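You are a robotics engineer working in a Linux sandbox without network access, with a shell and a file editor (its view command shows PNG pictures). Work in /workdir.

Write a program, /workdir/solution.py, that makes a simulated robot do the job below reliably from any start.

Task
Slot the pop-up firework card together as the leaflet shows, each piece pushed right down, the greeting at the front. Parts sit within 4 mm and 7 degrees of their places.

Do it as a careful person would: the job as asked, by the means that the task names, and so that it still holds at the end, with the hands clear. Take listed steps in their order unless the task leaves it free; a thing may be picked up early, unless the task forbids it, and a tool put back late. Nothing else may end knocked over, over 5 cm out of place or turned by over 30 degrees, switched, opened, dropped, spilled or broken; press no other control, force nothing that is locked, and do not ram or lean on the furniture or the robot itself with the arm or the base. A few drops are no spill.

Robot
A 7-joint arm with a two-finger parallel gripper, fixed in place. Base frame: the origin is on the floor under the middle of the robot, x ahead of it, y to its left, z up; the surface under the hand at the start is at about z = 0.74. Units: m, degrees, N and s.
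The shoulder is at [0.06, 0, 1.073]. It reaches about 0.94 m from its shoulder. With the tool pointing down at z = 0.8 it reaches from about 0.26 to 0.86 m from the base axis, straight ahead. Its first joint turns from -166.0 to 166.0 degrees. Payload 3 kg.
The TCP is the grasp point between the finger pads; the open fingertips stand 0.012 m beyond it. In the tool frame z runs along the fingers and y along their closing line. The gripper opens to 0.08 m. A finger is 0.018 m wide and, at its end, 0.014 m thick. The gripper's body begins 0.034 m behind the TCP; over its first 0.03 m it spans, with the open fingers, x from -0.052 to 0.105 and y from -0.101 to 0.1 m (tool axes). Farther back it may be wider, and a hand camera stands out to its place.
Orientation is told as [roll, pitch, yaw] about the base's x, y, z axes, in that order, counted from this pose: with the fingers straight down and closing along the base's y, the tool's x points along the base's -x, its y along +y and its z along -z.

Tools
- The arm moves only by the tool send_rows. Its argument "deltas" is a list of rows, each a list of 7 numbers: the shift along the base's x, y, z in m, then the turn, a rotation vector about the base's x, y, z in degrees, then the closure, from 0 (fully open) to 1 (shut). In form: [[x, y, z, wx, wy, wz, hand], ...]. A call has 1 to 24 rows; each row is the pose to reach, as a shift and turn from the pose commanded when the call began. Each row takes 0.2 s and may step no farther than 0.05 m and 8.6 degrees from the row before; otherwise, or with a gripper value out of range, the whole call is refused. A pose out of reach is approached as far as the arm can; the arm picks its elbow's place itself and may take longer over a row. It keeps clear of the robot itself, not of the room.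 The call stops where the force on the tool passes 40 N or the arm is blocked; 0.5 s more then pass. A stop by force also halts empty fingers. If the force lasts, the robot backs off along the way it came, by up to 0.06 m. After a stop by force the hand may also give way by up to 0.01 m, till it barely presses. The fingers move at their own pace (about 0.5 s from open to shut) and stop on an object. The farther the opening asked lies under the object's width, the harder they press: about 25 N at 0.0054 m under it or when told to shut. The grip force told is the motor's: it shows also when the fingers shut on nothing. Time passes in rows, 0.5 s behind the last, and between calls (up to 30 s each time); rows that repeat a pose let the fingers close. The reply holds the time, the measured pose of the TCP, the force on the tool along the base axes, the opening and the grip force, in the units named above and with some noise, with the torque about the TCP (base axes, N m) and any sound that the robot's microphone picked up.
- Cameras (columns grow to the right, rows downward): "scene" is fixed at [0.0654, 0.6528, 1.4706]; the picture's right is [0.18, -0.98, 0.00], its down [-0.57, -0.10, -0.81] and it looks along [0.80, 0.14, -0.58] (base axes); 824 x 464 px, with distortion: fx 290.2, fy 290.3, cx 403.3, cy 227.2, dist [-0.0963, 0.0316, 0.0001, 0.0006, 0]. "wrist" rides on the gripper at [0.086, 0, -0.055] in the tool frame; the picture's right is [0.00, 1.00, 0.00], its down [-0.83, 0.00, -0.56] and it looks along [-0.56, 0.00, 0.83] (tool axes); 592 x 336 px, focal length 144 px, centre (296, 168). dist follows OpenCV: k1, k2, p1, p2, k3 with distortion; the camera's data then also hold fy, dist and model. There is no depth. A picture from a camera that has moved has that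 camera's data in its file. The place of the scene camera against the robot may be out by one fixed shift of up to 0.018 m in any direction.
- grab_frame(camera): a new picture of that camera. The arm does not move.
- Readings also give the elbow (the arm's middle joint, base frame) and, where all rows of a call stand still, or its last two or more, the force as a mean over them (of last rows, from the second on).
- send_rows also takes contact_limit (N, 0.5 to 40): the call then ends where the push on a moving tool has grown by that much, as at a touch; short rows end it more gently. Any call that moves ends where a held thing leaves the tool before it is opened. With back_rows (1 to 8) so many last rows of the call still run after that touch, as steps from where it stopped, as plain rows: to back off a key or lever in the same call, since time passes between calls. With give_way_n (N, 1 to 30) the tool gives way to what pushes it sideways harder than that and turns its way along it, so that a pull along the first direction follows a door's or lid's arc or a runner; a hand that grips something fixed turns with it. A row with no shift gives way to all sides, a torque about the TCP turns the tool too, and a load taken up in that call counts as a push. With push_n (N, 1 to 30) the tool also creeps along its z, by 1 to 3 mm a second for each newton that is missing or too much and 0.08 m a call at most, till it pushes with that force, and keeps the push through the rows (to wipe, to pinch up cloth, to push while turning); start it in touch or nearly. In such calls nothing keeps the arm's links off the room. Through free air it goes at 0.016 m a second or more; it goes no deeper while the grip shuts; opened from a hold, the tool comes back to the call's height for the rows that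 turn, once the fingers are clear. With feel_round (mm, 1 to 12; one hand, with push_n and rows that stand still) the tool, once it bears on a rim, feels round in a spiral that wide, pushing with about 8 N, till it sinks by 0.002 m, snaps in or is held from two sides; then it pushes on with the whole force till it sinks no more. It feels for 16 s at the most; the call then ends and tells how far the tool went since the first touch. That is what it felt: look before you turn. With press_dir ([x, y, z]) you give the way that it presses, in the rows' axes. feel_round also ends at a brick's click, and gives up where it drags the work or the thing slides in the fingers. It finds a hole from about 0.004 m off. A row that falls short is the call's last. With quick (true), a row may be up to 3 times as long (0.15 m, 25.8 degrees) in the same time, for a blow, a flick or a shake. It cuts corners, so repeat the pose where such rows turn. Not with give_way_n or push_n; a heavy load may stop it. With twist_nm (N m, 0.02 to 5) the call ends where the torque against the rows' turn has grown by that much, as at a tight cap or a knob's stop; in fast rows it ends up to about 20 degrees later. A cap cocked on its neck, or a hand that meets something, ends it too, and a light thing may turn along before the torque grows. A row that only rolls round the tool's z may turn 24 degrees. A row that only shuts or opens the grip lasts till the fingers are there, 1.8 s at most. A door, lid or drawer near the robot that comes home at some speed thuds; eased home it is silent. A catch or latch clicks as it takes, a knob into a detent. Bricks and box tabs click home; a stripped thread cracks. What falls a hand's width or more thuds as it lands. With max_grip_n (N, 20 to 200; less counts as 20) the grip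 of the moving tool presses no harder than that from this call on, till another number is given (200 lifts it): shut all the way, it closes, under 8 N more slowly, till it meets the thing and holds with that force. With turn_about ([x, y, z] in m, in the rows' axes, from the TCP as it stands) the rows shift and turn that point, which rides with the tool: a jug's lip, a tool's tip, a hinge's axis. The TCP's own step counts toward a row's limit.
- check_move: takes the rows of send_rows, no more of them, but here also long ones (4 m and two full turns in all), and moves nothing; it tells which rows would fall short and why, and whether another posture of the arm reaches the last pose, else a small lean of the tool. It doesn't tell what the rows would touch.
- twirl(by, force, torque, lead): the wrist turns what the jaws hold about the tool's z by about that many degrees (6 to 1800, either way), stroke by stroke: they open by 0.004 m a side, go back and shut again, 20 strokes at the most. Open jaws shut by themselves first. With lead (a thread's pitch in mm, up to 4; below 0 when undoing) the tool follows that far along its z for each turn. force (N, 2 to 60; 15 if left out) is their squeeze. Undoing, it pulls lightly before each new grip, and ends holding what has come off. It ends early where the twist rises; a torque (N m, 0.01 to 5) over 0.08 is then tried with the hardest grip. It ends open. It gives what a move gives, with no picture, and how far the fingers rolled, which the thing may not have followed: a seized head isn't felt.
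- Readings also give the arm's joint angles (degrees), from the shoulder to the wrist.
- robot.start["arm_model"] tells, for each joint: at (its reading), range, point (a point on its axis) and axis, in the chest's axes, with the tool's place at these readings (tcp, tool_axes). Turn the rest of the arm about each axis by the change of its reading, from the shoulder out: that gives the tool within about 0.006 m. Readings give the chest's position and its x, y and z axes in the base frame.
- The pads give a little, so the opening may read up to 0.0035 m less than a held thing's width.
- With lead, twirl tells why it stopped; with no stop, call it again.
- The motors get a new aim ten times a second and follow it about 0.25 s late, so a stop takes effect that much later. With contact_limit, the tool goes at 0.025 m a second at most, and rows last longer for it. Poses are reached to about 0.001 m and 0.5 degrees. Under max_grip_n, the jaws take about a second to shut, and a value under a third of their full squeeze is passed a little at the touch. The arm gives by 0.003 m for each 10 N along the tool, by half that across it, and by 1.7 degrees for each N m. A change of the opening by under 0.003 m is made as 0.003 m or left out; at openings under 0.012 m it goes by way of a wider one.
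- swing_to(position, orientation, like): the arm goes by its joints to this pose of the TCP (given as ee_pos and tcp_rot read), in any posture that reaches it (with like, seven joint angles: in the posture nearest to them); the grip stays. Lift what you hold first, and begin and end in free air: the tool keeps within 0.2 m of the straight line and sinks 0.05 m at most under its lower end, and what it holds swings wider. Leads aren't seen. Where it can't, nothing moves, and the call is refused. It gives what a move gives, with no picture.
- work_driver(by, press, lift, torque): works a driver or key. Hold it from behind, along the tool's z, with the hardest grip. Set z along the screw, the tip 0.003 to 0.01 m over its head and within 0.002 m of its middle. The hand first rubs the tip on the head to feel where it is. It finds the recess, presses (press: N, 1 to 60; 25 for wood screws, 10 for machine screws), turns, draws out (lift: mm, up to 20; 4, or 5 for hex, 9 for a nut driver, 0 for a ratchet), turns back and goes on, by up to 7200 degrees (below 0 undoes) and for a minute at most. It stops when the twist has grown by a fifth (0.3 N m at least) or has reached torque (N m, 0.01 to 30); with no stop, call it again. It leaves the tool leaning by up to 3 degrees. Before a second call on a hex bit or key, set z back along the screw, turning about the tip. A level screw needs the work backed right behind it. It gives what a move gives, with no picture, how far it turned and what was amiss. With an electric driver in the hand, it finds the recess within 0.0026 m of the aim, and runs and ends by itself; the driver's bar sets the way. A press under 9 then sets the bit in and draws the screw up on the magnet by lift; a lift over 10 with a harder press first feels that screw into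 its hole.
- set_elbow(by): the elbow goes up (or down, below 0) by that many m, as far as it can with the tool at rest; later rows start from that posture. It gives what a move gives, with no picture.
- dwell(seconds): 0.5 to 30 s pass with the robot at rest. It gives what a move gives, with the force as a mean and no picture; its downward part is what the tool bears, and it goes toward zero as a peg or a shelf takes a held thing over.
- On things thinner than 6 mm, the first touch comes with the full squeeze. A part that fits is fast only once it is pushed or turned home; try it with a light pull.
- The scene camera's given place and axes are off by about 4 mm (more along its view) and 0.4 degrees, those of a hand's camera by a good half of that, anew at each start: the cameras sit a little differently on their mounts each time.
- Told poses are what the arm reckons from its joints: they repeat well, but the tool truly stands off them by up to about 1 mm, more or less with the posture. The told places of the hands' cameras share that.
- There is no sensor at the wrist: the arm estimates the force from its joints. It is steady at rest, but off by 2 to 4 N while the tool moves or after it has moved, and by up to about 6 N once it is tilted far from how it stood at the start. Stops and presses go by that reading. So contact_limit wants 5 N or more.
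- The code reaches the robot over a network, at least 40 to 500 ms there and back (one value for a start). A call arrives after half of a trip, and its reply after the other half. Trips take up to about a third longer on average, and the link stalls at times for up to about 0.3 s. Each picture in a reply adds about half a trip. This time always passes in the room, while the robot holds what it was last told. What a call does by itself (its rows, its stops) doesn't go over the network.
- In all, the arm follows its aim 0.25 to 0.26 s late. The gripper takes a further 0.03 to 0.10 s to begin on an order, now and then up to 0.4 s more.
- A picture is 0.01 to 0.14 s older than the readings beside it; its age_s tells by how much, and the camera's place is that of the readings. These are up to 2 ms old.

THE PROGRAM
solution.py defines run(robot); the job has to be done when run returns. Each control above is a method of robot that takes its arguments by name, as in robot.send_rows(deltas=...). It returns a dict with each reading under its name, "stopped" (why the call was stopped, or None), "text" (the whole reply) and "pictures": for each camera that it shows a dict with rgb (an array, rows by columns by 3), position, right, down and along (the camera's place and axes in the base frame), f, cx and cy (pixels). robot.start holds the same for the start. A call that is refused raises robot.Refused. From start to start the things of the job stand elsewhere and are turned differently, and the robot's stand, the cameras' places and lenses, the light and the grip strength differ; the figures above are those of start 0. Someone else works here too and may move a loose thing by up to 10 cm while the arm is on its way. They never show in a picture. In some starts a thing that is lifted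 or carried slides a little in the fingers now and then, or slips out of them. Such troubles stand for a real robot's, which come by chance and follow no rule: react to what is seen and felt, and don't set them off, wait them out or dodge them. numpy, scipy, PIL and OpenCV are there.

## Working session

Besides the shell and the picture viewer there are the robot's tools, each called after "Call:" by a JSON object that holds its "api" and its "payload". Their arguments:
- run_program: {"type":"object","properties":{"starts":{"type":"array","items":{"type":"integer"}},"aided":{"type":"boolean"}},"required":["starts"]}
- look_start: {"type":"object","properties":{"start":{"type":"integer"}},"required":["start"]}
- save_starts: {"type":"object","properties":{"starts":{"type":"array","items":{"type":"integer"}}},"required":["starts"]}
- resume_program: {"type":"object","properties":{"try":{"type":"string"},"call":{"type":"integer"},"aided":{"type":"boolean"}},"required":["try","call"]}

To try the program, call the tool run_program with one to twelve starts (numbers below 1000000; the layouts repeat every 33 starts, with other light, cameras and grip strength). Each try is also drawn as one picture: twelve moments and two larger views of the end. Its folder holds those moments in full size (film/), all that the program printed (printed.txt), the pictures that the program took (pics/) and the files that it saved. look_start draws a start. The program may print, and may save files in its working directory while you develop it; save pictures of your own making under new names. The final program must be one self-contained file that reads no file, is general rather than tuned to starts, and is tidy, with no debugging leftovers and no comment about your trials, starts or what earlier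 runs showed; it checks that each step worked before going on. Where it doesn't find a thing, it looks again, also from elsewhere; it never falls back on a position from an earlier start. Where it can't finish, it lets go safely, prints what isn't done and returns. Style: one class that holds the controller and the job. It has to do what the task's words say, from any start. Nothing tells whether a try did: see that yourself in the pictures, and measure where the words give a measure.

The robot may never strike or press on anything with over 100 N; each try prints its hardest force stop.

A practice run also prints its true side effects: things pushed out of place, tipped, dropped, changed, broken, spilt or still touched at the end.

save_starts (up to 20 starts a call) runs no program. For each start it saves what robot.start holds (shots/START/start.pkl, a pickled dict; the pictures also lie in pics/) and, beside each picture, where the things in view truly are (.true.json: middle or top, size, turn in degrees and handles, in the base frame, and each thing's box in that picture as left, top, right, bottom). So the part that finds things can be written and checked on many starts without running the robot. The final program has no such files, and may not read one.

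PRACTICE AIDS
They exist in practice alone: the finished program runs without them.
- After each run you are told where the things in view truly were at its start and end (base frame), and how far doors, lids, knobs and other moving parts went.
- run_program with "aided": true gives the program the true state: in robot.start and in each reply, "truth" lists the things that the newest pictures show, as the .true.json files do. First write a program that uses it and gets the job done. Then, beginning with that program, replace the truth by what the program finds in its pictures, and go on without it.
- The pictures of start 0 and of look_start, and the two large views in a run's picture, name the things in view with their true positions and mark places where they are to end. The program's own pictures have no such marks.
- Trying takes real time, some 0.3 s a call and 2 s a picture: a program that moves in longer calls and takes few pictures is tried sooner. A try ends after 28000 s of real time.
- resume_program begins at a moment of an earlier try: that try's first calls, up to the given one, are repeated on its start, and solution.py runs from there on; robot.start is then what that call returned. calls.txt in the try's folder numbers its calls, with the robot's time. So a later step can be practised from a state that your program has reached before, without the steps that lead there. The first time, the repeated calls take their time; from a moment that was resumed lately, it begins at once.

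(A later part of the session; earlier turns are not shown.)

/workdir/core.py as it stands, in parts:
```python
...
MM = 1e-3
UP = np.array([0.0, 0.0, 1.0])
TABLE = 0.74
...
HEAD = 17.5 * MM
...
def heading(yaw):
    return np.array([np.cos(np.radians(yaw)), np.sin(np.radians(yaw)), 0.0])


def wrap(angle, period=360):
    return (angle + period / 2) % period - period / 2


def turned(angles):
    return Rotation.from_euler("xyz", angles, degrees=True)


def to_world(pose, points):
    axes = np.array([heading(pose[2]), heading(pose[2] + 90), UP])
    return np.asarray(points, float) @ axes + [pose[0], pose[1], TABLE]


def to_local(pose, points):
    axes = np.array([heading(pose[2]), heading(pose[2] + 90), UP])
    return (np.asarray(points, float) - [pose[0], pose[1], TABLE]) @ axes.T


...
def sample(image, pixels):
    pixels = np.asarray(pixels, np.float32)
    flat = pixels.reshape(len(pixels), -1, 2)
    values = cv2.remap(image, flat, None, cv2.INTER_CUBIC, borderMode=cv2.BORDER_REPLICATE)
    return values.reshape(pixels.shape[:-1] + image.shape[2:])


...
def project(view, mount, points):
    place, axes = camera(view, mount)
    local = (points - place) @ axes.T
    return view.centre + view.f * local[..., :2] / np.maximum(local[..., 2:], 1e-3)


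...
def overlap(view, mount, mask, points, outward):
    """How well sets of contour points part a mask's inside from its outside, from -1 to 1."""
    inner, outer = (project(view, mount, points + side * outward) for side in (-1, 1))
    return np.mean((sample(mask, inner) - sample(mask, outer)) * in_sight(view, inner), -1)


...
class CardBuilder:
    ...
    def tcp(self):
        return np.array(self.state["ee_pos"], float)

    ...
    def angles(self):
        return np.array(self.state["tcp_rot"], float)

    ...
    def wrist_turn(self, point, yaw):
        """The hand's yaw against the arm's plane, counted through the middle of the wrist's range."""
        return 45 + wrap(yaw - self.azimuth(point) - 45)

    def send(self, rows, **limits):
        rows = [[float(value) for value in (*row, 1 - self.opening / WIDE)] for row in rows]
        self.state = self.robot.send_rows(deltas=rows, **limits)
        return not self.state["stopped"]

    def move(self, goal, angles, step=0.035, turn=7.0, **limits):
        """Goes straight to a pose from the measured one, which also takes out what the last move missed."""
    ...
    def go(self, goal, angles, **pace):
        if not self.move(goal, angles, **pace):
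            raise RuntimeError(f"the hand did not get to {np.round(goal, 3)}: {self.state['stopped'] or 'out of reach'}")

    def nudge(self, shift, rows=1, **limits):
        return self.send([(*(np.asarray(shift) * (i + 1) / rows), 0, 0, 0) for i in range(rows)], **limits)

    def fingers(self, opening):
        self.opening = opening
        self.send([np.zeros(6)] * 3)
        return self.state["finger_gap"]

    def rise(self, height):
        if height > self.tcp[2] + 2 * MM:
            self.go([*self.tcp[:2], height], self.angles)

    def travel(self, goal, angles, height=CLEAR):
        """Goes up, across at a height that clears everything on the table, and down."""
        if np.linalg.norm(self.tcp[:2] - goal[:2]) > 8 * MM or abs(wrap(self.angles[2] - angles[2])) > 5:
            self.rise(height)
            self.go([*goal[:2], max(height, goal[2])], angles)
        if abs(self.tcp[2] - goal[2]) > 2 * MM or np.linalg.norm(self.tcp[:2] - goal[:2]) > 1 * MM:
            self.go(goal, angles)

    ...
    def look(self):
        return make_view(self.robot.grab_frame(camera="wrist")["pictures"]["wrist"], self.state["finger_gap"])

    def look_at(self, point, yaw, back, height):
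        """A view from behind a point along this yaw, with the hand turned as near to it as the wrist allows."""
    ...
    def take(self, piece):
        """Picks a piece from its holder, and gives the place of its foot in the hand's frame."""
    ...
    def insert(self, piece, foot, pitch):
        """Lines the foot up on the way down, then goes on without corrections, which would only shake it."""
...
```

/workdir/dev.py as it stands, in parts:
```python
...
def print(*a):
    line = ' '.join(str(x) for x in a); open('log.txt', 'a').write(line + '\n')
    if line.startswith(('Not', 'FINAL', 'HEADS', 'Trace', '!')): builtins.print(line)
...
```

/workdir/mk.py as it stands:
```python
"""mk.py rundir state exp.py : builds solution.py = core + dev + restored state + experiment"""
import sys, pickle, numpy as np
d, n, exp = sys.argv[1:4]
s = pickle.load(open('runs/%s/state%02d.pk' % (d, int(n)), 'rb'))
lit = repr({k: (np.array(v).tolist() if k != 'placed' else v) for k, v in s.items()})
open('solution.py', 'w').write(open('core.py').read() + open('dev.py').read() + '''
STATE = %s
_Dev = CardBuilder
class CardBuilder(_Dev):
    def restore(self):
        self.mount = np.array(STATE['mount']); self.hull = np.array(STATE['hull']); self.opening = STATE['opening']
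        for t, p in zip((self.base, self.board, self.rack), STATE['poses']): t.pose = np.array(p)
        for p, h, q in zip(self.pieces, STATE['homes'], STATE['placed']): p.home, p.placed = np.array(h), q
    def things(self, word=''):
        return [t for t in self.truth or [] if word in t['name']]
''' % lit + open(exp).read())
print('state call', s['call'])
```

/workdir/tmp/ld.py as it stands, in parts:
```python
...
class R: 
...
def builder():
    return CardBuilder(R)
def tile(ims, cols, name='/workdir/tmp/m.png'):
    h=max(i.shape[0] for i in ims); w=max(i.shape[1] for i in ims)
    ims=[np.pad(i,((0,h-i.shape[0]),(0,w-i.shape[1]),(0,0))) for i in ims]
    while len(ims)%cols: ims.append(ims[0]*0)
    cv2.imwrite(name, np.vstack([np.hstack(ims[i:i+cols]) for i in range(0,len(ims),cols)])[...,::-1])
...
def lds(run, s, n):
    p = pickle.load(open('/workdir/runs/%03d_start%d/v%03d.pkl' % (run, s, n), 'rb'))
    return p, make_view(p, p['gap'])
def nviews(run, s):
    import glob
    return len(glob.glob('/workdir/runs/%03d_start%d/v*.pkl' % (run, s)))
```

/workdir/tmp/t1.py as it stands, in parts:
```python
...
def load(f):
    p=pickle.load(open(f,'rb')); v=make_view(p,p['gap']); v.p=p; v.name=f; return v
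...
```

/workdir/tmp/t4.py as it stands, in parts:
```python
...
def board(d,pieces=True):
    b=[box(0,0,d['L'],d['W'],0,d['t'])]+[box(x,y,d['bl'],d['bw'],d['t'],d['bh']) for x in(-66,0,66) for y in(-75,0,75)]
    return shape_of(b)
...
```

```bash
cd /workdir && cat > tmp/e6.py <<'EOF'
    def near(self, p):
        self.look()
        return min(self.things('firework'), key=lambda t: np.linalg.norm(np.array(t['centre'][:2]) - p[:2]))
    def build(self):
        self.restore()
        Y = self.board.pose[2]
        for k, piece in enumerate(self.cutouts[:2] + self.cutouts[6:7]):
            foot = self.take(piece)
            spot = to_world(self.board.pose, [-0.19, -0.06, 0.003])
            ang = np.array([-15, 0, Y + 180])
            p = spot - turned(ang).apply(foot)
            self.travel(p, ang, 0.92 if k < 2 else 1.0)
            self.fingers(0.06); self.held = None
            self.rise(0.93)
            for turn in (30, 90, 150):
                self.look_at(to_world(self.board.pose, [-0.19, -0.1, 0]), Y + turn, 0.03, 0.9)
            t = self.near(spot); c = np.array(t['centre']); print('! lying', to_local(self.board.pose, c) * 1e3, t)
            u = heading(t['yaw'] + 90); u *= np.sign(u @ (c - spot))
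            psi = np.degrees(np.arctan2(u[1], u[0])) + 180
            head = c + u * (piece.height / 2 - HEAD); head[2] = TABLE
            ang = np.array([0, -20, psi])
            corner = np.array([-9, 0, -12]) * MM
            p = head + 2.5 * MM * u - turned(ang).apply(corner)
            self.fingers(0.05)
            self.travel(p + 0.03 * UP, ang)
            self.go(p + 0.006 * UP, ang)
            self.move(p - 0.002 * UP, ang, step=1 * MM, contact_limit=6)
            print('! touch', (self.tcp - p) * 1e3, wrap(self.angles - ang), self.state['wrist_force'], self.state['stopped'])
            self.nudge(1.5 * MM * UP)
            print('! back', (self.tcp - p) * 1e3, self.state['wrist_force'])
            self.opening = 0; self.send([np.zeros(6)] * 6, max_grip_n=20)
            print('! gap', self.state['finger_gap'], self.state['finger_force'], self.near(c))
            inv = turned(self.angles).inv()
            foot = inv.apply(np.r_[(c - u * piece.height / 2)[:2], TABLE + 1.5 * MM] - self.tcp); pitch = self.angles[1] + 90
            self.nudge(0.05 * UP, 8); print('! lifted', self.near(c))
            spot = to_world(self.board.pose, [-0.066, -0.098, 0.009])
            self.rise(0.93)
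            for psi in Y + np.array([-90, -110, -130, 180, 0]):
                ang = np.array([0, pitch, psi]); p = spot - turned(ang).apply(foot)
                if self.wrist_turn(p, psi) > 0 and self.move(p + 0.11 * UP, ang): break
            print('! up', psi - Y, self.state['joint angles'], self.near(spot))
            self.go(p + 0.02 * UP, ang); self.go(p + 0.006 * UP, ang); print('! low', wrap(self.angles - ang), self.near(spot))
            self.move(p + 0.0003 * UP, ang, step=1 * MM, contact_limit=6)
            print('! down', (self.tcp - p) * 1e3, wrap(self.angles - ang), self.state['wrist_force'], self.near(spot))
            self.fingers(0.05); self.fingers(0.05)
            print('! free', self.near(spot))
            self.go(self.tcp + turned(ang).apply(0.04 * UP), ang, step=0.01)
            self.go(self.tcp + 0.12 * UP, ang)
            self.go(np.r_[self.tcp[:2], 0.95], (0, 0, Y + 180))
            for turn in (30, 90, 150):
                self.look_at(spot, Y + turn, 0.1, 0.92)
            t = self.near(spot); print('! stands', t)
            if t['tilt'] > 10: break
            self.fingers(0.014)
            p = np.array(t['centre']) + (piece.height / 2 - 0.005) * UP
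            self.travel(p, (0, 0, Y + 180 + wrap(t['yaw'] - Y, 180))); self.fingers(0)
            self.travel(to_world(self.board.pose, [0.2 + 0.04 * k, -0.17, piece.height - 0.004]), (0, 0, Y + 180), 0.98); self.fingers(0.02); self.rise(0.95)
EOF
python3 mk.py 017_start9 3 tmp/e6.py
```

```text
state call 145
```

Call:
{"api": "resume_program", "payload": {"try": "017_start9", "call": 145, "aided": true}}

```text
start 9: the program ran to its end; ended at 300 s after 78 calls; force stops 0; side effects: pu burst01 is still touched; picture: runs/025_start9/film.png
truly, at the start (base frame, m): pop-up card base middle [0.582, 0.296, 0.765], turned 100.0 degrees; slotted card strut middle [0.734, 0.209, 0.763], turned 31.0 degrees; slotted card strut middle [0.765, 0.158, 0.763], turned 31.0 degrees; slotted card strut middle [0.795, 0.106, 0.763], turned 31.0 degrees; short firework cut-out middle [0.362, 0.465, 0.781], turned -38.0 degrees; short firework cut-out middle [0.414, 0.424, 0.781], turned -38.0 degrees; short firework cut-out middle [0.311, 0.506, 0.781], turned -38.0 degrees; medium firework cut-out middle [0.461, 0.483, 0.794], turned -38.0 degrees; medium firework cut-out middle [0.357, 0.565, 0.794], turned -38.0 degrees; medium firework cut-out middle [0.409, 0.524, 0.794], turned -38.0 degrees; tall firework cut-out middle [0.404, 0.625, 0.807], turned -38.0 degrees; tall firework cut-out middle [0.508, 0.544, 0.807], turned -38.0 degrees; tall firework cut-out middle [0.456, 0.584, 0.807], turned -38.0 degrees; night sky backdrop middle [0.87, 0.22, 0.818], turned -59.0 degrees
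truly, at the end (base frame, m): pop-up card base middle [0.578, 0.308, 0.765], turned -38.0 degrees; slotted card strut middle [0.547, 0.332, 0.776], turned 52.0 degrees; slotted card strut middle [0.578, 0.308, 0.776], turned 52.0 degrees; slotted card strut middle [0.61, 0.283, 0.776], turned 52.0 degrees; short firework cut-out middle [0.21, 0.578, 0.741], turned -42.0 degrees; short firework cut-out middle [0.34, 0.487, 0.894], turned -38.0 degrees; short firework cut-out middle [0.461, 0.267, 0.772], turned -38.0 degrees; medium firework cut-out middle [0.46, 0.483, 0.794], turned -38.0 degrees; medium firework cut-out middle [0.357, 0.565, 0.794], turned -38.0 degrees; medium firework cut-out middle [0.409, 0.524, 0.794], turned -38.0 degrees; tall firework cut-out middle [0.404, 0.625, 0.807], turned -38.0 degrees; tall firework cut-out middle [0.508, 0.544, 0.807], turned -38.0 degrees; tall firework cut-out middle [0.456, 0.584, 0.807], turned -38.0 degrees; cut-out board middle [0.409, 0.524, 0.751], turned -38.0 degrees; yellow baby t-shirt middle [0.214, 0.795, 0.748], its own corners (two of the hem, then the upper outer ends) [[0.108, 0.766, 0.742], [0.112, 0.761, 0.755], [0.118, 0.867, 0.745], [0.122, 0.879, 0.749]], the middle of its top edge [0.215, 0.686, 0.761], 32% lying open
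! lying [-190.971  -81.805    1.   ] {'name': 'short firework cut-out', 'centre': [0.208, 0.578, 0.741], 'size': [0.035, 0.003, 0.064], 'yaw': -39.0, 'tilt': 90, 'foot_top_z': [0.74, 0.743]}
! touch [-0.098 -0.366  0.246] [ 0.2 -0.2 -0.1] [0.2, -0.5, 5.2] stopped in row 9: the force on the tool changed by as much as was asked; the commanded pose now lies on the row's line, as far along as the tool got
! back [ 0.002 -0.266  1.746] [1.0, 0.7, 0.1]
! gap 0.0 21.8 {'name': 'short firework cut-out', 'centre': [0.21, 0.578, 0.741], 'size': [0.035, 0.003, 0.064], 'yaw': -42.0, 'tilt': 90, 'foot_top_z': [0.74, 0.743]}
! lifted {'name': 'short firework cut-out', 'centre': [0.21, 0.578, 0.741], 'size': [0.035, 0.003, 0.064], 'yaw': -42.0, 'tilt': 90, 'foot_top_z': [0.74, 0.743]}
! up -90.0 [129.6, 18.7, -58.4, 145.3, -160.2, 41.5, 7.5] {'name': 'short firework cut-out', 'centre': [0.31, 0.506, 0.781], 'size': [0.035, 0.003, 0.064], 'yaw': -38.0, 'tilt': 0, 'foot_top_z': [0.749, 0.812]}
! low [-0.4   -0.2   -0.563] {'name': 'short firework cut-out', 'centre': [0.31, 0.506, 0.781], 'size': [0.035, 0.003, 0.064], 'yaw': -38.0, 'tilt': 0, 'foot_top_z': [0.749, 0.812]}
! down [-0.555 -0.193  0.488] [-0.5    0.3   -0.563] [1.3, 0.7, -1.0] {'name': 'short firework cut-out', 'centre': [0.31, 0.506, 0.781], 'size': [0.035, 0.003, 0.064], 'yaw': -38.0, 'tilt': 0, 'foot_top_z': [0.749, 0.812]}
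! free {'name': 'short firework cut-out', 'centre': [0.31, 0.506, 0.781], 'size': [0.035, 0.003, 0.064], 'yaw': -38.0, 'tilt': 0, 'foot_top_z': [0.749, 0.812]}
! stands {'name': 'short firework cut-out', 'centre': [0.31, 0.506, 0.781], 'size': [0.035, 0.003, 0.064], 'yaw': -38.0, 'tilt': 0, 'foot_top_z': [0.749, 0.812]}
Not finished: the hand did not get to [0.212 0.583 0.92 ]: out of reach.
```

```bash
cd /workdir && python3 - <<'EOF'
s=open('tmp/e6.py').read()
s=s.replace("self.nudge(1.5 * MM * UP)","self.nudge(0.0 * MM * UP)")
s=s.replace("        return min(self.things('firework'), key=lambda t: np.linalg.norm(np.array(t['centre'][:2]) - p[:2]))","        t = min(self.things('firework'), key=lambda t: np.linalg.norm(np.array(t['centre'][:2]) - p[:2])); return {k: t[k] for k in ('centre', 'yaw', 'tilt')}")
s=s.replace("            inv = turned(self.angles).inv()","            if self.state['finger_gap'] < 0.02: return\n            inv = turned(self.angles).inv()")
s=s.replace("self.go(np.r_[self.tcp[:2], 0.95], (0, 0, Y + 180))","self.state = self.robot.swing_to(position=[*map(float, self.tcp[:2]), 0.97], orientation=[0, 0, float(wrap(Y + 180))], like=home)")
s=s.replace("            spot = to_world(self.board.pose, [-0.19","            home = self.state['joint angles']\n            spot = to_world(self.board.pose, [-0.19")
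s=s.replace(", self.state['stopped'])",")")
open('tmp/e6.py','w').write(s)
EOF
python3 mk.py 017_start9 3 tmp/e6.py
```

```text
state call 145
```

Call:
{"api": "resume_program", "payload": {"try": "017_start9", "call": 145, "aided": true}}

```text
start 9: the program ran to its end; ended at 481 s after 200 calls; force stops 0; side effects: none; picture: runs/026_start9/film.png
truly, at the start (base frame, m): pop-up card base middle [0.582, 0.296, 0.765], turned 100.0 degrees; slotted card strut middle [0.734, 0.209, 0.763], turned 31.0 degrees; slotted card strut middle [0.765, 0.158, 0.763], turned 31.0 degrees; slotted card strut middle [0.795, 0.106, 0.763], turned 31.0 degrees; short firework cut-out middle [0.362, 0.465, 0.781], turned -38.0 degrees; short firework cut-out middle [0.414, 0.424, 0.781], turned -38.0 degrees; short firework cut-out middle [0.311, 0.506, 0.781], turned -38.0 degrees; medium firework cut-out middle [0.461, 0.483, 0.794], turned -38.0 degrees; medium firework cut-out middle [0.357, 0.565, 0.794], turned -38.0 degrees; medium firework cut-out middle [0.409, 0.524, 0.794], turned -38.0 degrees; tall firework cut-out middle [0.404, 0.625, 0.807], turned -38.0 degrees; tall firework cut-out middle [0.508, 0.544, 0.807], turned -38.0 degrees; tall firework cut-out middle [0.456, 0.584, 0.807], turned -38.0 degrees; night sky backdrop middle [0.87, 0.22, 0.818], turned -59.0 degrees
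truly, at the end (base frame, m): pop-up card base middle [0.578, 0.308, 0.765], turned -38.0 degrees; slotted card strut middle [0.547, 0.333, 0.776], turned 52.0 degrees; slotted card strut middle [0.578, 0.308, 0.776], turned 52.0 degrees; slotted card strut middle [0.61, 0.283, 0.776], turned 52.0 degrees; short firework cut-out middle [0.273, 0.46, 0.747], turned 141.0 degrees; short firework cut-out middle [0.501, 0.247, 0.741], turned 145.0 degrees; short firework cut-out middle [0.464, 0.278, 0.741], turned -34.0 degrees; medium firework cut-out middle [0.461, 0.483, 0.794], turned -38.0 degrees; medium firework cut-out middle [0.357, 0.564, 0.794], turned -38.0 degrees; medium firework cut-out middle [0.409, 0.524, 0.794], turned -38.0 degrees; tall firework cut-out middle [0.525, 0.218, 0.798], turned 142.0 degrees; tall firework cut-out middle [0.508, 0.544, 0.807], turned -38.0 degrees; tall firework cut-out middle [0.456, 0.584, 0.807], turned -38.0 degrees; night sky backdrop middle [0.87, 0.22, 0.818], turned -59.0 degrees; strut board middle [0.799, 0.178, 0.751], turned -59.0 degrees; cut-out board middle [0.409, 0.524, 0.751], turned -38.0 degrees
! lying [-190.795  -88.522    1.   ] {'centre': [0.204, 0.573, 0.741], 'yaw': -39.0, 'tilt': 90}
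! touch [-1.598 -0.266  0.246] [-0.1  0.   0.1] [1.7, 2.7, 1.9]
! back [-1.498 -0.166  0.246] [1.7, 2.8, 2.0]
! gap 0.0338 15.6 {'centre': [0.204, 0.573, 0.742], 'yaw': -39.0, 'tilt': 90}
! lifted {'centre': [0.204, 0.573, 0.791], 'yaw': -39.0, 'tilt': 90}
! up -90.0 [129.0, 18.9, -57.9, 144.7, -159.6, 41.4, 7.0] {'centre': [0.296, 0.489, 0.891], 'yaw': 142.0, 'tilt': 1}
! low [-0.2   -0.2   -0.063] {'centre': [0.296, 0.489, 0.787], 'yaw': 142.0, 'tilt': 1}
! down [0.285 0.204 1.019] [-0.3    0.3   -0.163] [1.5, 1.4, 0.2] {'centre': [0.296, 0.489, 0.782], 'yaw': 142.0, 'tilt': 1}
! free {'centre': [0.311, 0.506, 0.781], 'yaw': -38.0, 'tilt': 0}
! stands {'centre': [0.311, 0.506, 0.781], 'yaw': -38.0, 'tilt': 0}
! lying [-191.931  -90.44     1.   ] {'centre': [0.202, 0.571, 0.741], 'yaw': -40.0, 'tilt': 90}
! touch [0.669 0.097 0.146] [0.  0.1 0.1] [0.3, 0.4, 6.9]
! back [0.669 0.097 0.146] [0.4, 0.5, 6.7]
! gap 0.0338 16.8 {'centre': [0.202, 0.571, 0.742], 'yaw': -40.0, 'tilt': 90}
! lifted {'centre': [0.202, 0.571, 0.79], 'yaw': -40.0, 'tilt': 90}
! up -90.0 [116.9, 14.3, -46.8, 145.3, -159.2, 43.4, 1.5] {'centre': [0.296, 0.488, 0.891], 'yaw': 142.0, 'tilt': 0}
! low [-0.3    0.     0.137] {'centre': [0.296, 0.488, 0.786], 'yaw': 142.0, 'tilt': 0}
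! down [ 0.413 -0.091  0.198] [-0.3    0.    -0.463] [0.1, 2.1, -0.1] {'centre': [0.296, 0.488, 0.781], 'yaw': 142.0, 'tilt': 0}
! free {'centre': [0.297, 0.488, 0.781], 'yaw': 142.0, 'tilt': 0}
! stands {'centre': [0.297, 0.488, 0.781], 'yaw': 142.0, 'tilt': 0}
! lying [-191.029 -125.069    1.   ] {'centre': [0.182, 0.543, 0.741], 'yaw': -39.0, 'tilt': 90}
! touch [-0.536 -0.36   0.346] [-0.1  0.1  0.3] [0.2, 2.0, 2.4]
! back [-0.536 -0.26   0.346] [0.2, 2.5, 1.7]
! gap 0.0335 18.3 {'centre': [0.182, 0.543, 0.742], 'yaw': -39.0, 'tilt': 90}
! lifted {'centre': [0.182, 0.543, 0.791], 'yaw': -39.0, 'tilt': 90}
! up -90.0 [91.1, 1.5, -23.7, 146.3, -155.9, 39.3, -13.0] {'centre': [0.297, 0.488, 0.917], 'yaw': 141.0, 'tilt': 0}
! low [-0.3    0.2   -0.263] {'centre': [0.297, 0.487, 0.812], 'yaw': 142.0, 'tilt': 0}
! down [0.549 0.139 0.688] [-0.2    0.2   -0.163] [0.9, 1.1, 1.2] {'centre': [0.297, 0.488, 0.807], 'yaw': 142.0, 'tilt': 0}
! free {'centre': [0.297, 0.488, 0.807], 'yaw': 142.0, 'tilt': 0}
! stands {'centre': [0.297, 0.488, 0.807], 'yaw': 142.0, 'tilt': 0}
```

```bash
cd /workdir && python3 - <<'EOF'
import json,glob,pickle,numpy as np,sys
sys.path.insert(0,'.')
from core import *
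seen=set()
for d in sorted(glob.glob('shots/*'),key=lambda s:int(s.split('/')[1])):
    T={}
    for f in glob.glob(d+'/**/*.true.json',recursive=True):
        j=json.load(open(f)); j=j if isinstance(j,list) else j.get('things',j)
        for t in j: T[t['name']]=t
    b=T.get('cut-out board')
    if not b: print(d,'no board'); continue
    c=b.get('centre') or b.get('middle'); pose=[c[0],c[1],b['yaw']]
    out=[]
    for n,t in T.items():
        if any(w in n for w in('firework','strut','backdrop','cut-out','base')): continue
        pts=t.get('corners') or [t['centre']]
        l=to_local(pose,np.array(pts))*1e3
        out.append('%s x%d..%d y%d..%d'%(n[:14],l[:,0].min(),l[:,0].max(),l[:,1].min(),l[:,1].max()))
    az=np.degrees(np.arctan2(c[1],c[0]-.06))
    print(d[6:], 'r%.2f az%d rel%d'%(np.hypot(c[0]-.06,c[1]),az,wrap(b['yaw']+90-az)), '; '.join(o for o in out if 'leafl' not in o and 'pop-up' not in o))
EOF
```

```text
0 r0.62 az50 rel-5 
1 r0.65 az63 rel-18 
2 r0.64 az59 rel-12 
3 r0.66 az63 rel-13 
4 r0.68 az53 rel-4 
shots/5 no board
6 r0.59 az59 rel-7 
7 r0.64 az55 rel-11 
8 r0.61 az76 rel-26 
shots/9 no board
shots/10 no board
11 r0.58 az51 rel-3 yellow baby t- x-417..-251 y-33..145
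12 r0.64 az59 rel-14 
shots/13 no board
shots/14 no board
15 r0.63 az53 rel-10 
16 r0.64 az59 rel-14 
17 r0.66 az64 rel-12 
18 r0.69 az59 rel-14 
shots/19 no board
20 r0.64 az56 rel-13 yellow baby t- x-413..-239 y-62..111
shots/21 no board
22 r0.64 az55 rel-11 
23 r0.59 az59 rel-15 
24 r0.68 az57 rel-9 
shots/25 no board
26 r0.63 az54 rel-9 
shots/27 no board
shots/28 no board
29 r0.66 az7 rel-4 
shots/30 no board
shots/31 no board
32 r0.67 az64 rel-16 
33 r0.62 az50 rel-5 yellow baby t- x-433..-265 y-42..129
shots/34 no board
35 r0.64 az59 rel-12 
```

```bash
cd /workdir && cat > tmp/t13.py <<'EOF'
from ld import *
import glob
for k in range(nviews(26,9)):
    p,v=lds(26,9,k); print(k,p['tag'][:12],np.round(p['ee'],3),np.round(p['rot']),p['gap'],end=' | ' if k%2==0 else '\n')
p,v=lds(17,9,2)
ims=[]
for k in range(nviews(17,9)):
    p,v=lds(17,9,k)
    if 'strut' in p['tag'] and len(ims)<4: ims.append(cv2.resize(p['rgb'][:290,120:472],None,fx=2.2,fy=2.2,interpolation=cv2.INTER_CUBIC))
p,v=lds(26,9,1); ims[1]=cv2.resize(p['rgb'][:290,120:472],None,fx=2.2,fy=2.2,interpolation=cv2.INTER_CUBIC)
tile(ims,2)
EOF
cd tmp && python3 t13.py
```

```text
0 take short p [0.363 0.465 0.89 ] [  0.  -0. 142.] 0.0203 | 1 take short p [0.17  0.577 0.899] [ 0. -0. -2.] 0.0595
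2 take short p [0.179 0.539 0.9  ] [-0.  0. 52.] 0.0595 | 3 take short p [0.209 0.535 0.9  ] [  0.   0. 112.] 0.0595
4 take short p [0.209 0.535 0.9  ] [  0.   0. 112.] 0.0595 | 5 take short p [0.196 0.563 0.755] [  0. -20.  51.] 0.0338
6 take short p [0.196 0.563 0.805] [ -0. -20.  51.] 0.0338 | 7 take short p [0.288 0.479 0.904] [   0.   70. -128.] 0.0338
8 take short p [0.288 0.478 0.8  ] [  -0.   70. -128.] 0.0338 | 9 take short p [0.288 0.478 0.795] [  -0.   70. -128.] 0.0338
10 take short p [0.288 0.478 0.795] [  -0.   70. -129.] 0.0498 | 11 take short p [0.198 0.507 0.92 ] [ 0.  0. -6.] 0.0498
12 take short p [0.234 0.41  0.921] [-0. -0. 52.] 0.0498 | 13 take short p [0.333 0.395 0.92 ] [  0.   0. 112.] 0.0498
14 take short p [0.333 0.395 0.92 ] [  0.   0. 112.] 0.0498 | 15 take short y [0.415 0.424 0.891] [  0.   0. 142.] 0.0195
16 take short y [0.169 0.575 0.899] [-0. -0. -2.] 0.0597 | 17 take short y [0.179 0.538 0.901] [ 0. -0. 52.] 0.0597
18 take short y [0.209 0.535 0.901] [  0.   0. 112.] 0.0597 | 19 take short y [0.209 0.535 0.901] [  0.   0. 112.] 0.0597
20 take short y [0.195 0.562 0.754] [  0. -20.  50.] 0.0338 | 21 take short y [0.194 0.561 0.803] [  0. -20.  50.] 0.0338
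22 take short y [0.288 0.478 0.903] [  -0.   70. -128.] 0.0338 | 23 take short y [0.288 0.478 0.798] [  -0.   70. -128.] 0.0338
24 take short y [0.288 0.477 0.793] [  -0.   70. -129.] 0.0338 | 25 take short y [0.288 0.477 0.793] [   1.   70. -127.] 0.0498
26 take short y [0.199 0.505 0.92 ] [ 0.  0. -6.] 0.0498 | 27 take short y [0.234 0.409 0.92 ] [-0. -0. 52.] 0.0498
28 take short y [0.333 0.394 0.92 ] [  0.   0. 112.] 0.0498 | 29 take short y [0.333 0.394 0.92 ] [  0.   0. 112.] 0.0498
30 take tall te [0.403 0.623 0.905] [ -0.   0. 142.] 0.0195 | 31 take tall te [0.17  0.576 0.9  ] [-0.  0. -2.] 0.0602
32 take tall te [0.181 0.538 0.9  ] [-0. -0. 52.] 0.0602 | 33 take tall te [0.209 0.535 0.9  ] [  0.   0. 112.] 0.0602
34 take tall te [0.209 0.535 0.9  ] [  0.   0. 112.] 0.0602 | 35 take tall te [0.158 0.514 0.755] [  0. -20.  51.] 0.0335
36 take tall te [0.158 0.513 0.804] [  0. -20.  51.] 0.0335 | 37 take tall te [0.288 0.478 0.955] [   1.   70. -128.] 0.0335
38 take tall te [0.289 0.476 0.85 ] [  -0.   70. -128.] 0.0335 | 39 take tall te [0.289 0.477 0.845] [  -0.   70. -128.] 0.0335
40 take tall te [0.289 0.477 0.845] [  -0.   70. -128.] 0.0495 | 41 take tall te [0.198 0.505 0.92 ] [ 0.  0. -6.] 0.0495
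42 take tall te [0.236 0.409 0.92 ] [ 0.  0. 52.] 0.0495 | 43 take tall te [0.334 0.395 0.92 ] [ -0.  -0. 112.] 0.0495
44 take tall te [0.334 0.395 0.92 ] [ -0.  -0. 112.] 0.0495 | 
```

View /workdir/tmp/m.png

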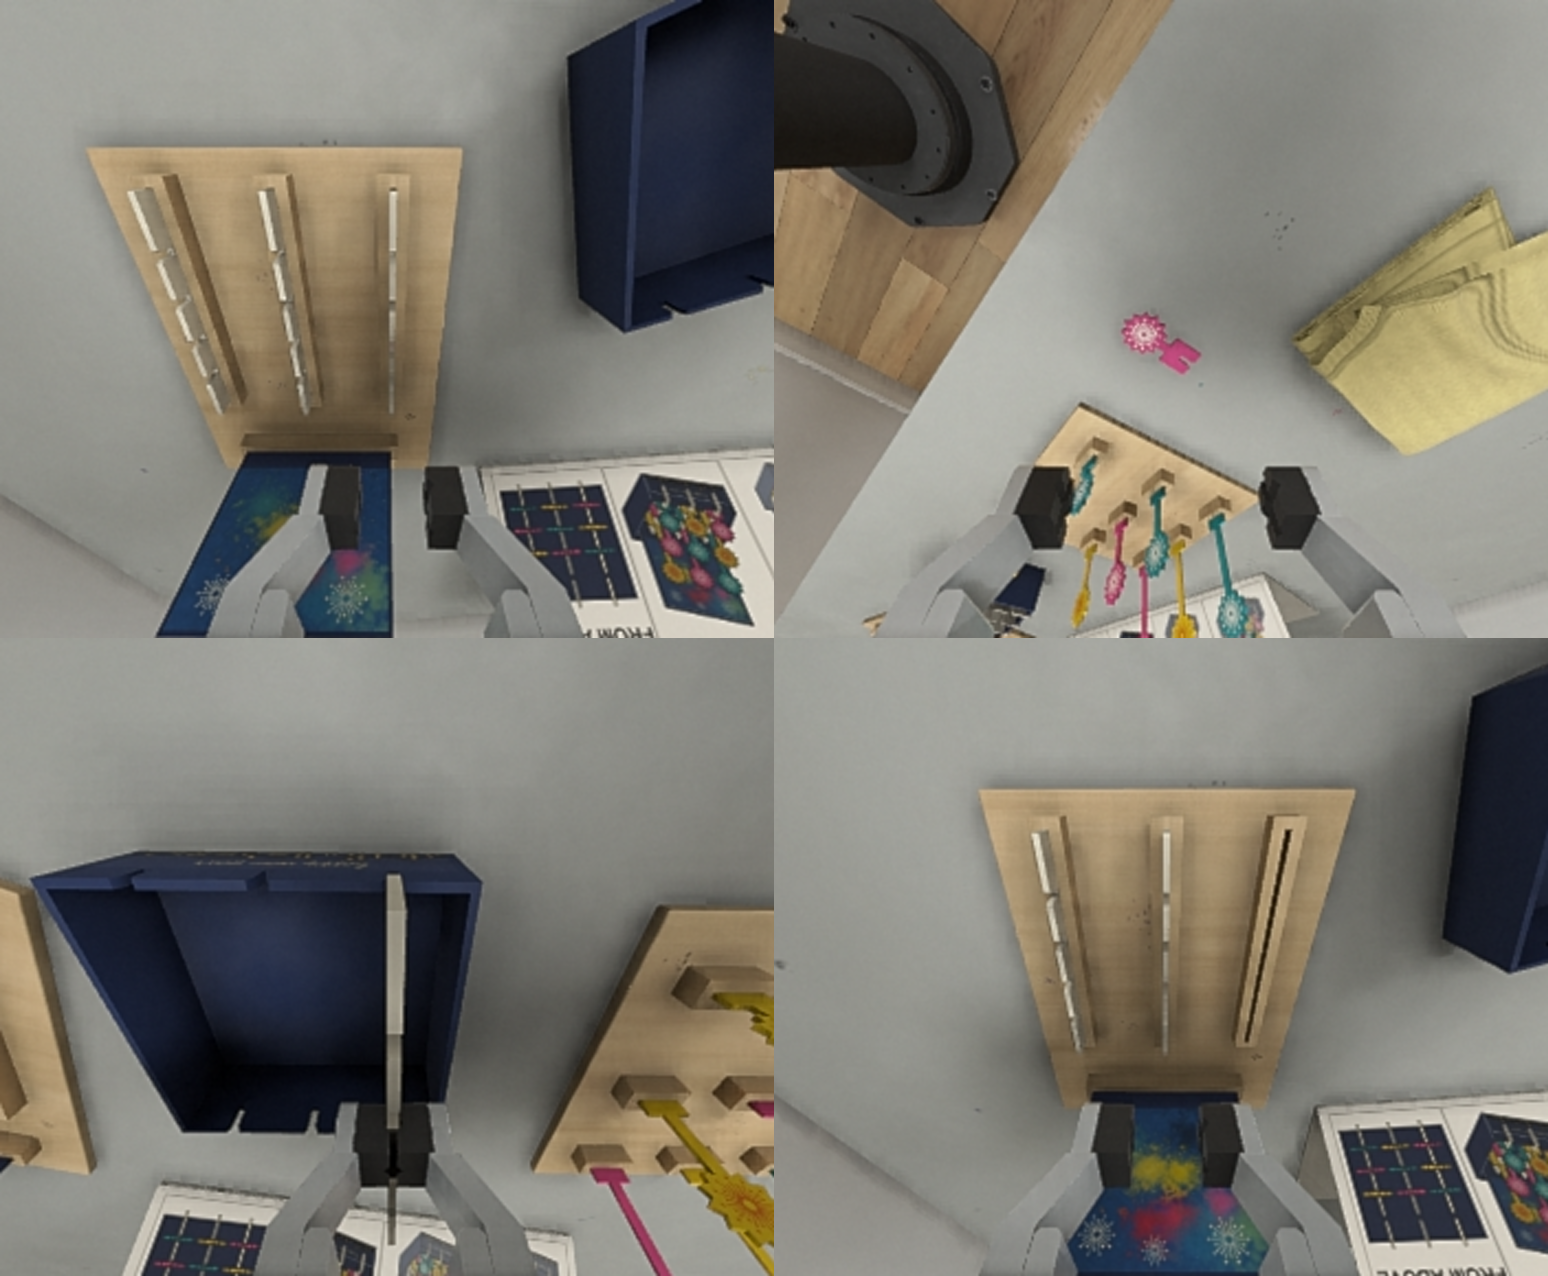

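```bash
cd /workdir && cat > tmp/fp.py <<'EOF'
from ld import *
def find_piece(views, mount, piece, centre, twins, seed=0):
    """Searches for a loose piece that may lie in any way; gives its score, its middle and its rotation."""
    random = np.random.default_rng(seed)
    masks = []
    for view in views:
        mask = piece.material(view.rgb)
        for twin in twins:
            corners = np.int32(project(view, mount, twin).round())
            cv2.polylines(cv2.fillPoly(mask, [corners], 0), [corners], True, 0, 5)
        masks.append(mask)
    ticks = np.arange(-0.16, 0.16, 5 * MM)
    grid = np.stack(np.meshgrid(centre[0] + ticks, centre[1] + ticks, TABLE + np.arange(2, 130, 5) * MM), -1).reshape(len(ticks), -1, 3)
    solid = np.sort([sample(cv2.GaussianBlur(mask, (0, 0), 2.5), project(view, mount, grid)) for view, mask in zip(views, masks)], 0)
    solid = np.maximum(solid[:(len(views) + 1) // 2].mean(0).ravel(), 1e-3) ** 4
    points, outward = np.moveaxis(piece.contour, 1, 0)
    points = points - piece.middle
    masks = [cv2.GaussianBlur(mask, (0, 0), 0.7) for mask in masks]

    def scores(places, turns, bands):
        axes = turns.as_matrix().transpose(0, 2, 1)
        world, out = places[:, None] + points @ axes, outward @ axes
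        sunk = np.maximum(TABLE - world[..., 2].min(1), 0)
        return np.mean([overlap(view, mount, mask, world, band * MM * out) for view, mask in zip(views, masks) for band in bands], 0) - 10 * sunk

    places = grid.reshape(-1, 3)[random.choice(len(solid), 6000, p=solid / solid.sum())]
    turns = Rotation.random(len(places), random)
    best = scores(places, turns, (3.8,))
    for count, rounds, spread, bands in ((300, 16, 5, (3.8,)), (40, 40, 2.5, (3.8,)), (10, 100, 1, (2, 3.8))):
        keep = np.argsort(-best)[:count]
        places, turns = places[keep], turns[keep]
        best = scores(places, turns, bands)
        for _ in range(rounds):
            size = spread * random.uniform(0.1, 1, (count * 6, 1)) ** 2
            near = np.tile(places, (6, 1)) + size * MM * random.normal(size=(count * 6, 3))
            other = Rotation.from_quat(np.tile(turns.as_quat(), (6, 1))) * Rotation.from_rotvec(size * random.normal(size=(count * 6, 3)) * [2, 2, 6], degrees=True)
            score = np.r_[best, scores(near, other, bands)]
            pick = np.argmax(score.reshape(7, count), 0) * count + np.arange(count)
            places, turns, best = np.vstack([places, near])[pick], Rotation.concatenate([turns, other])[pick], score[pick]
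    i = np.argmax(best)
    return best[i], places[i] - turns[i].apply(piece.middle), turns[i]
if __name__ == '__main__':
    import time
    B = builder()
    for run, s, ks, idx, st in ((26, 9, (1, 2, 3), 0, 3), (26, 9, (11, 12, 13), 0, 3), (26, 9, (16, 17, 18), 1, 4), (26, 9, (26, 27, 28), 1, 4), (26, 9, (31, 32, 33), 6, 9), (26, 9, (41, 42, 43), 6, 9), (18, 5, (0, 1, 2), 2, 5)):
        P = [lds(run, s, k) for k in ks]; p = P[0][0]; piece = B.cutouts[idx]; piece.middle = (piece.height - HEAD) * UP
        S = pickle.load(open('/workdir/runs/%s/state%02d.pk' % ('017_start9' if s == 9 else '016_start5', 3), 'rb'))
        twins = [to_world(p['poses'][1], h + q.contour[:, 0]) for q, h in zip(B.cutouts, S['homes'][3:]) if q is not piece and q.name.split()[1] == piece.name.split()[1]]
        centre = np.array(p['ee']) 
        for seed in (0, 1):
            t0 = time.time(); sc, foot, R = find_piece([v for _, v in P], p['mount'], piece, np.mean([q['ee'] for q, _ in P], 0) + [0.02, 0.02, 0], twins, seed)
            c = foot + R.apply(piece.height / 2 * UP); t = min([t for t in p['truth'] + P[-1][0]['truth'] if piece.name.split()[0] in t['name']], key=lambda t: np.linalg.norm(t['centre'] - c))
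            x, y, z = R.as_matrix().T
            print(piece.name, '%.2f' % sc, ((c - t['centre']) * 1e3).round(1), 'yaw %.1f roll %.1f tilt %.1f' % (wrap(np.degrees(np.arctan2(x[1], x[0])) - t['yaw'], 180), np.degrees(np.arcsin(x[2])), np.degrees(np.arccos(z[2]))), t['tilt'], '%.1fs' % (time.time() - t0))
EOF
cd tmp && python3 fp.py
```

```text
short pink cut-out 0.85 [ 0.2 -0.6  1.4] yaw 0.3 roll -0.1 tilt 92.3 90 0.6s
short pink cut-out 0.85 [ 0.2 -0.6  1.4] yaw 0.3 roll 0.2 tilt 92.2 90 0.5s
short pink cut-out 0.65 [-0.2 -0.9  1.4] yaw 0.4 roll -0.4 tilt 102.6 99 0.6s
short pink cut-out 0.65 [-0.3 -0.9  1.5] yaw 0.3 roll 0.0 tilt 102.4 99 0.6s
short yellow cut-out 0.87 [ 0.7 -0.1  0.5] yaw 0.4 roll 0.2 tilt 88.5 90 0.5s
short yellow cut-out 0.87 [ 0.6 -0.2  0.4] yaw 0.3 roll -0.1 tilt 88.6 90 0.6s
short yellow cut-out 0.53 [ 0.2 -1.1  0.4] yaw -0.6 roll 0.6 tilt 1.3 0 0.5s
short yellow cut-out 0.53 [ 0.2 -1.1  0.2] yaw -0.7 roll 0.7 tilt 1.3 0 0.5s
tall teal cut-out 0.82 [-0.3 -0.1  2. ] yaw -0.2 roll -0.9 tilt 90.2 90 0.8s
tall teal cut-out 0.82 [-0.3 -0.2  2.1] yaw -0.2 roll -0.5 tilt 90.2 90 0.8s
tall teal cut-out 0.49 [ 0.6 -0.5  1.8] yaw 1.1 roll 0.2 tilt 0.2 0 0.8s
tall teal cut-out 0.49 [ 0.5 -0.4  1.5] yaw 1.1 roll 0.1 tilt 0.2 0 0.8s
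short teal cut-out 0.85 [-0.  -0.1  1.8] yaw 0.4 roll 15.0 tilt 101.5 102 0.6s
short teal cut-out 0.85 [-0.  -0.1  1.8] yaw 0.3 roll 15.1 tilt 101.4 102 0.5s
```

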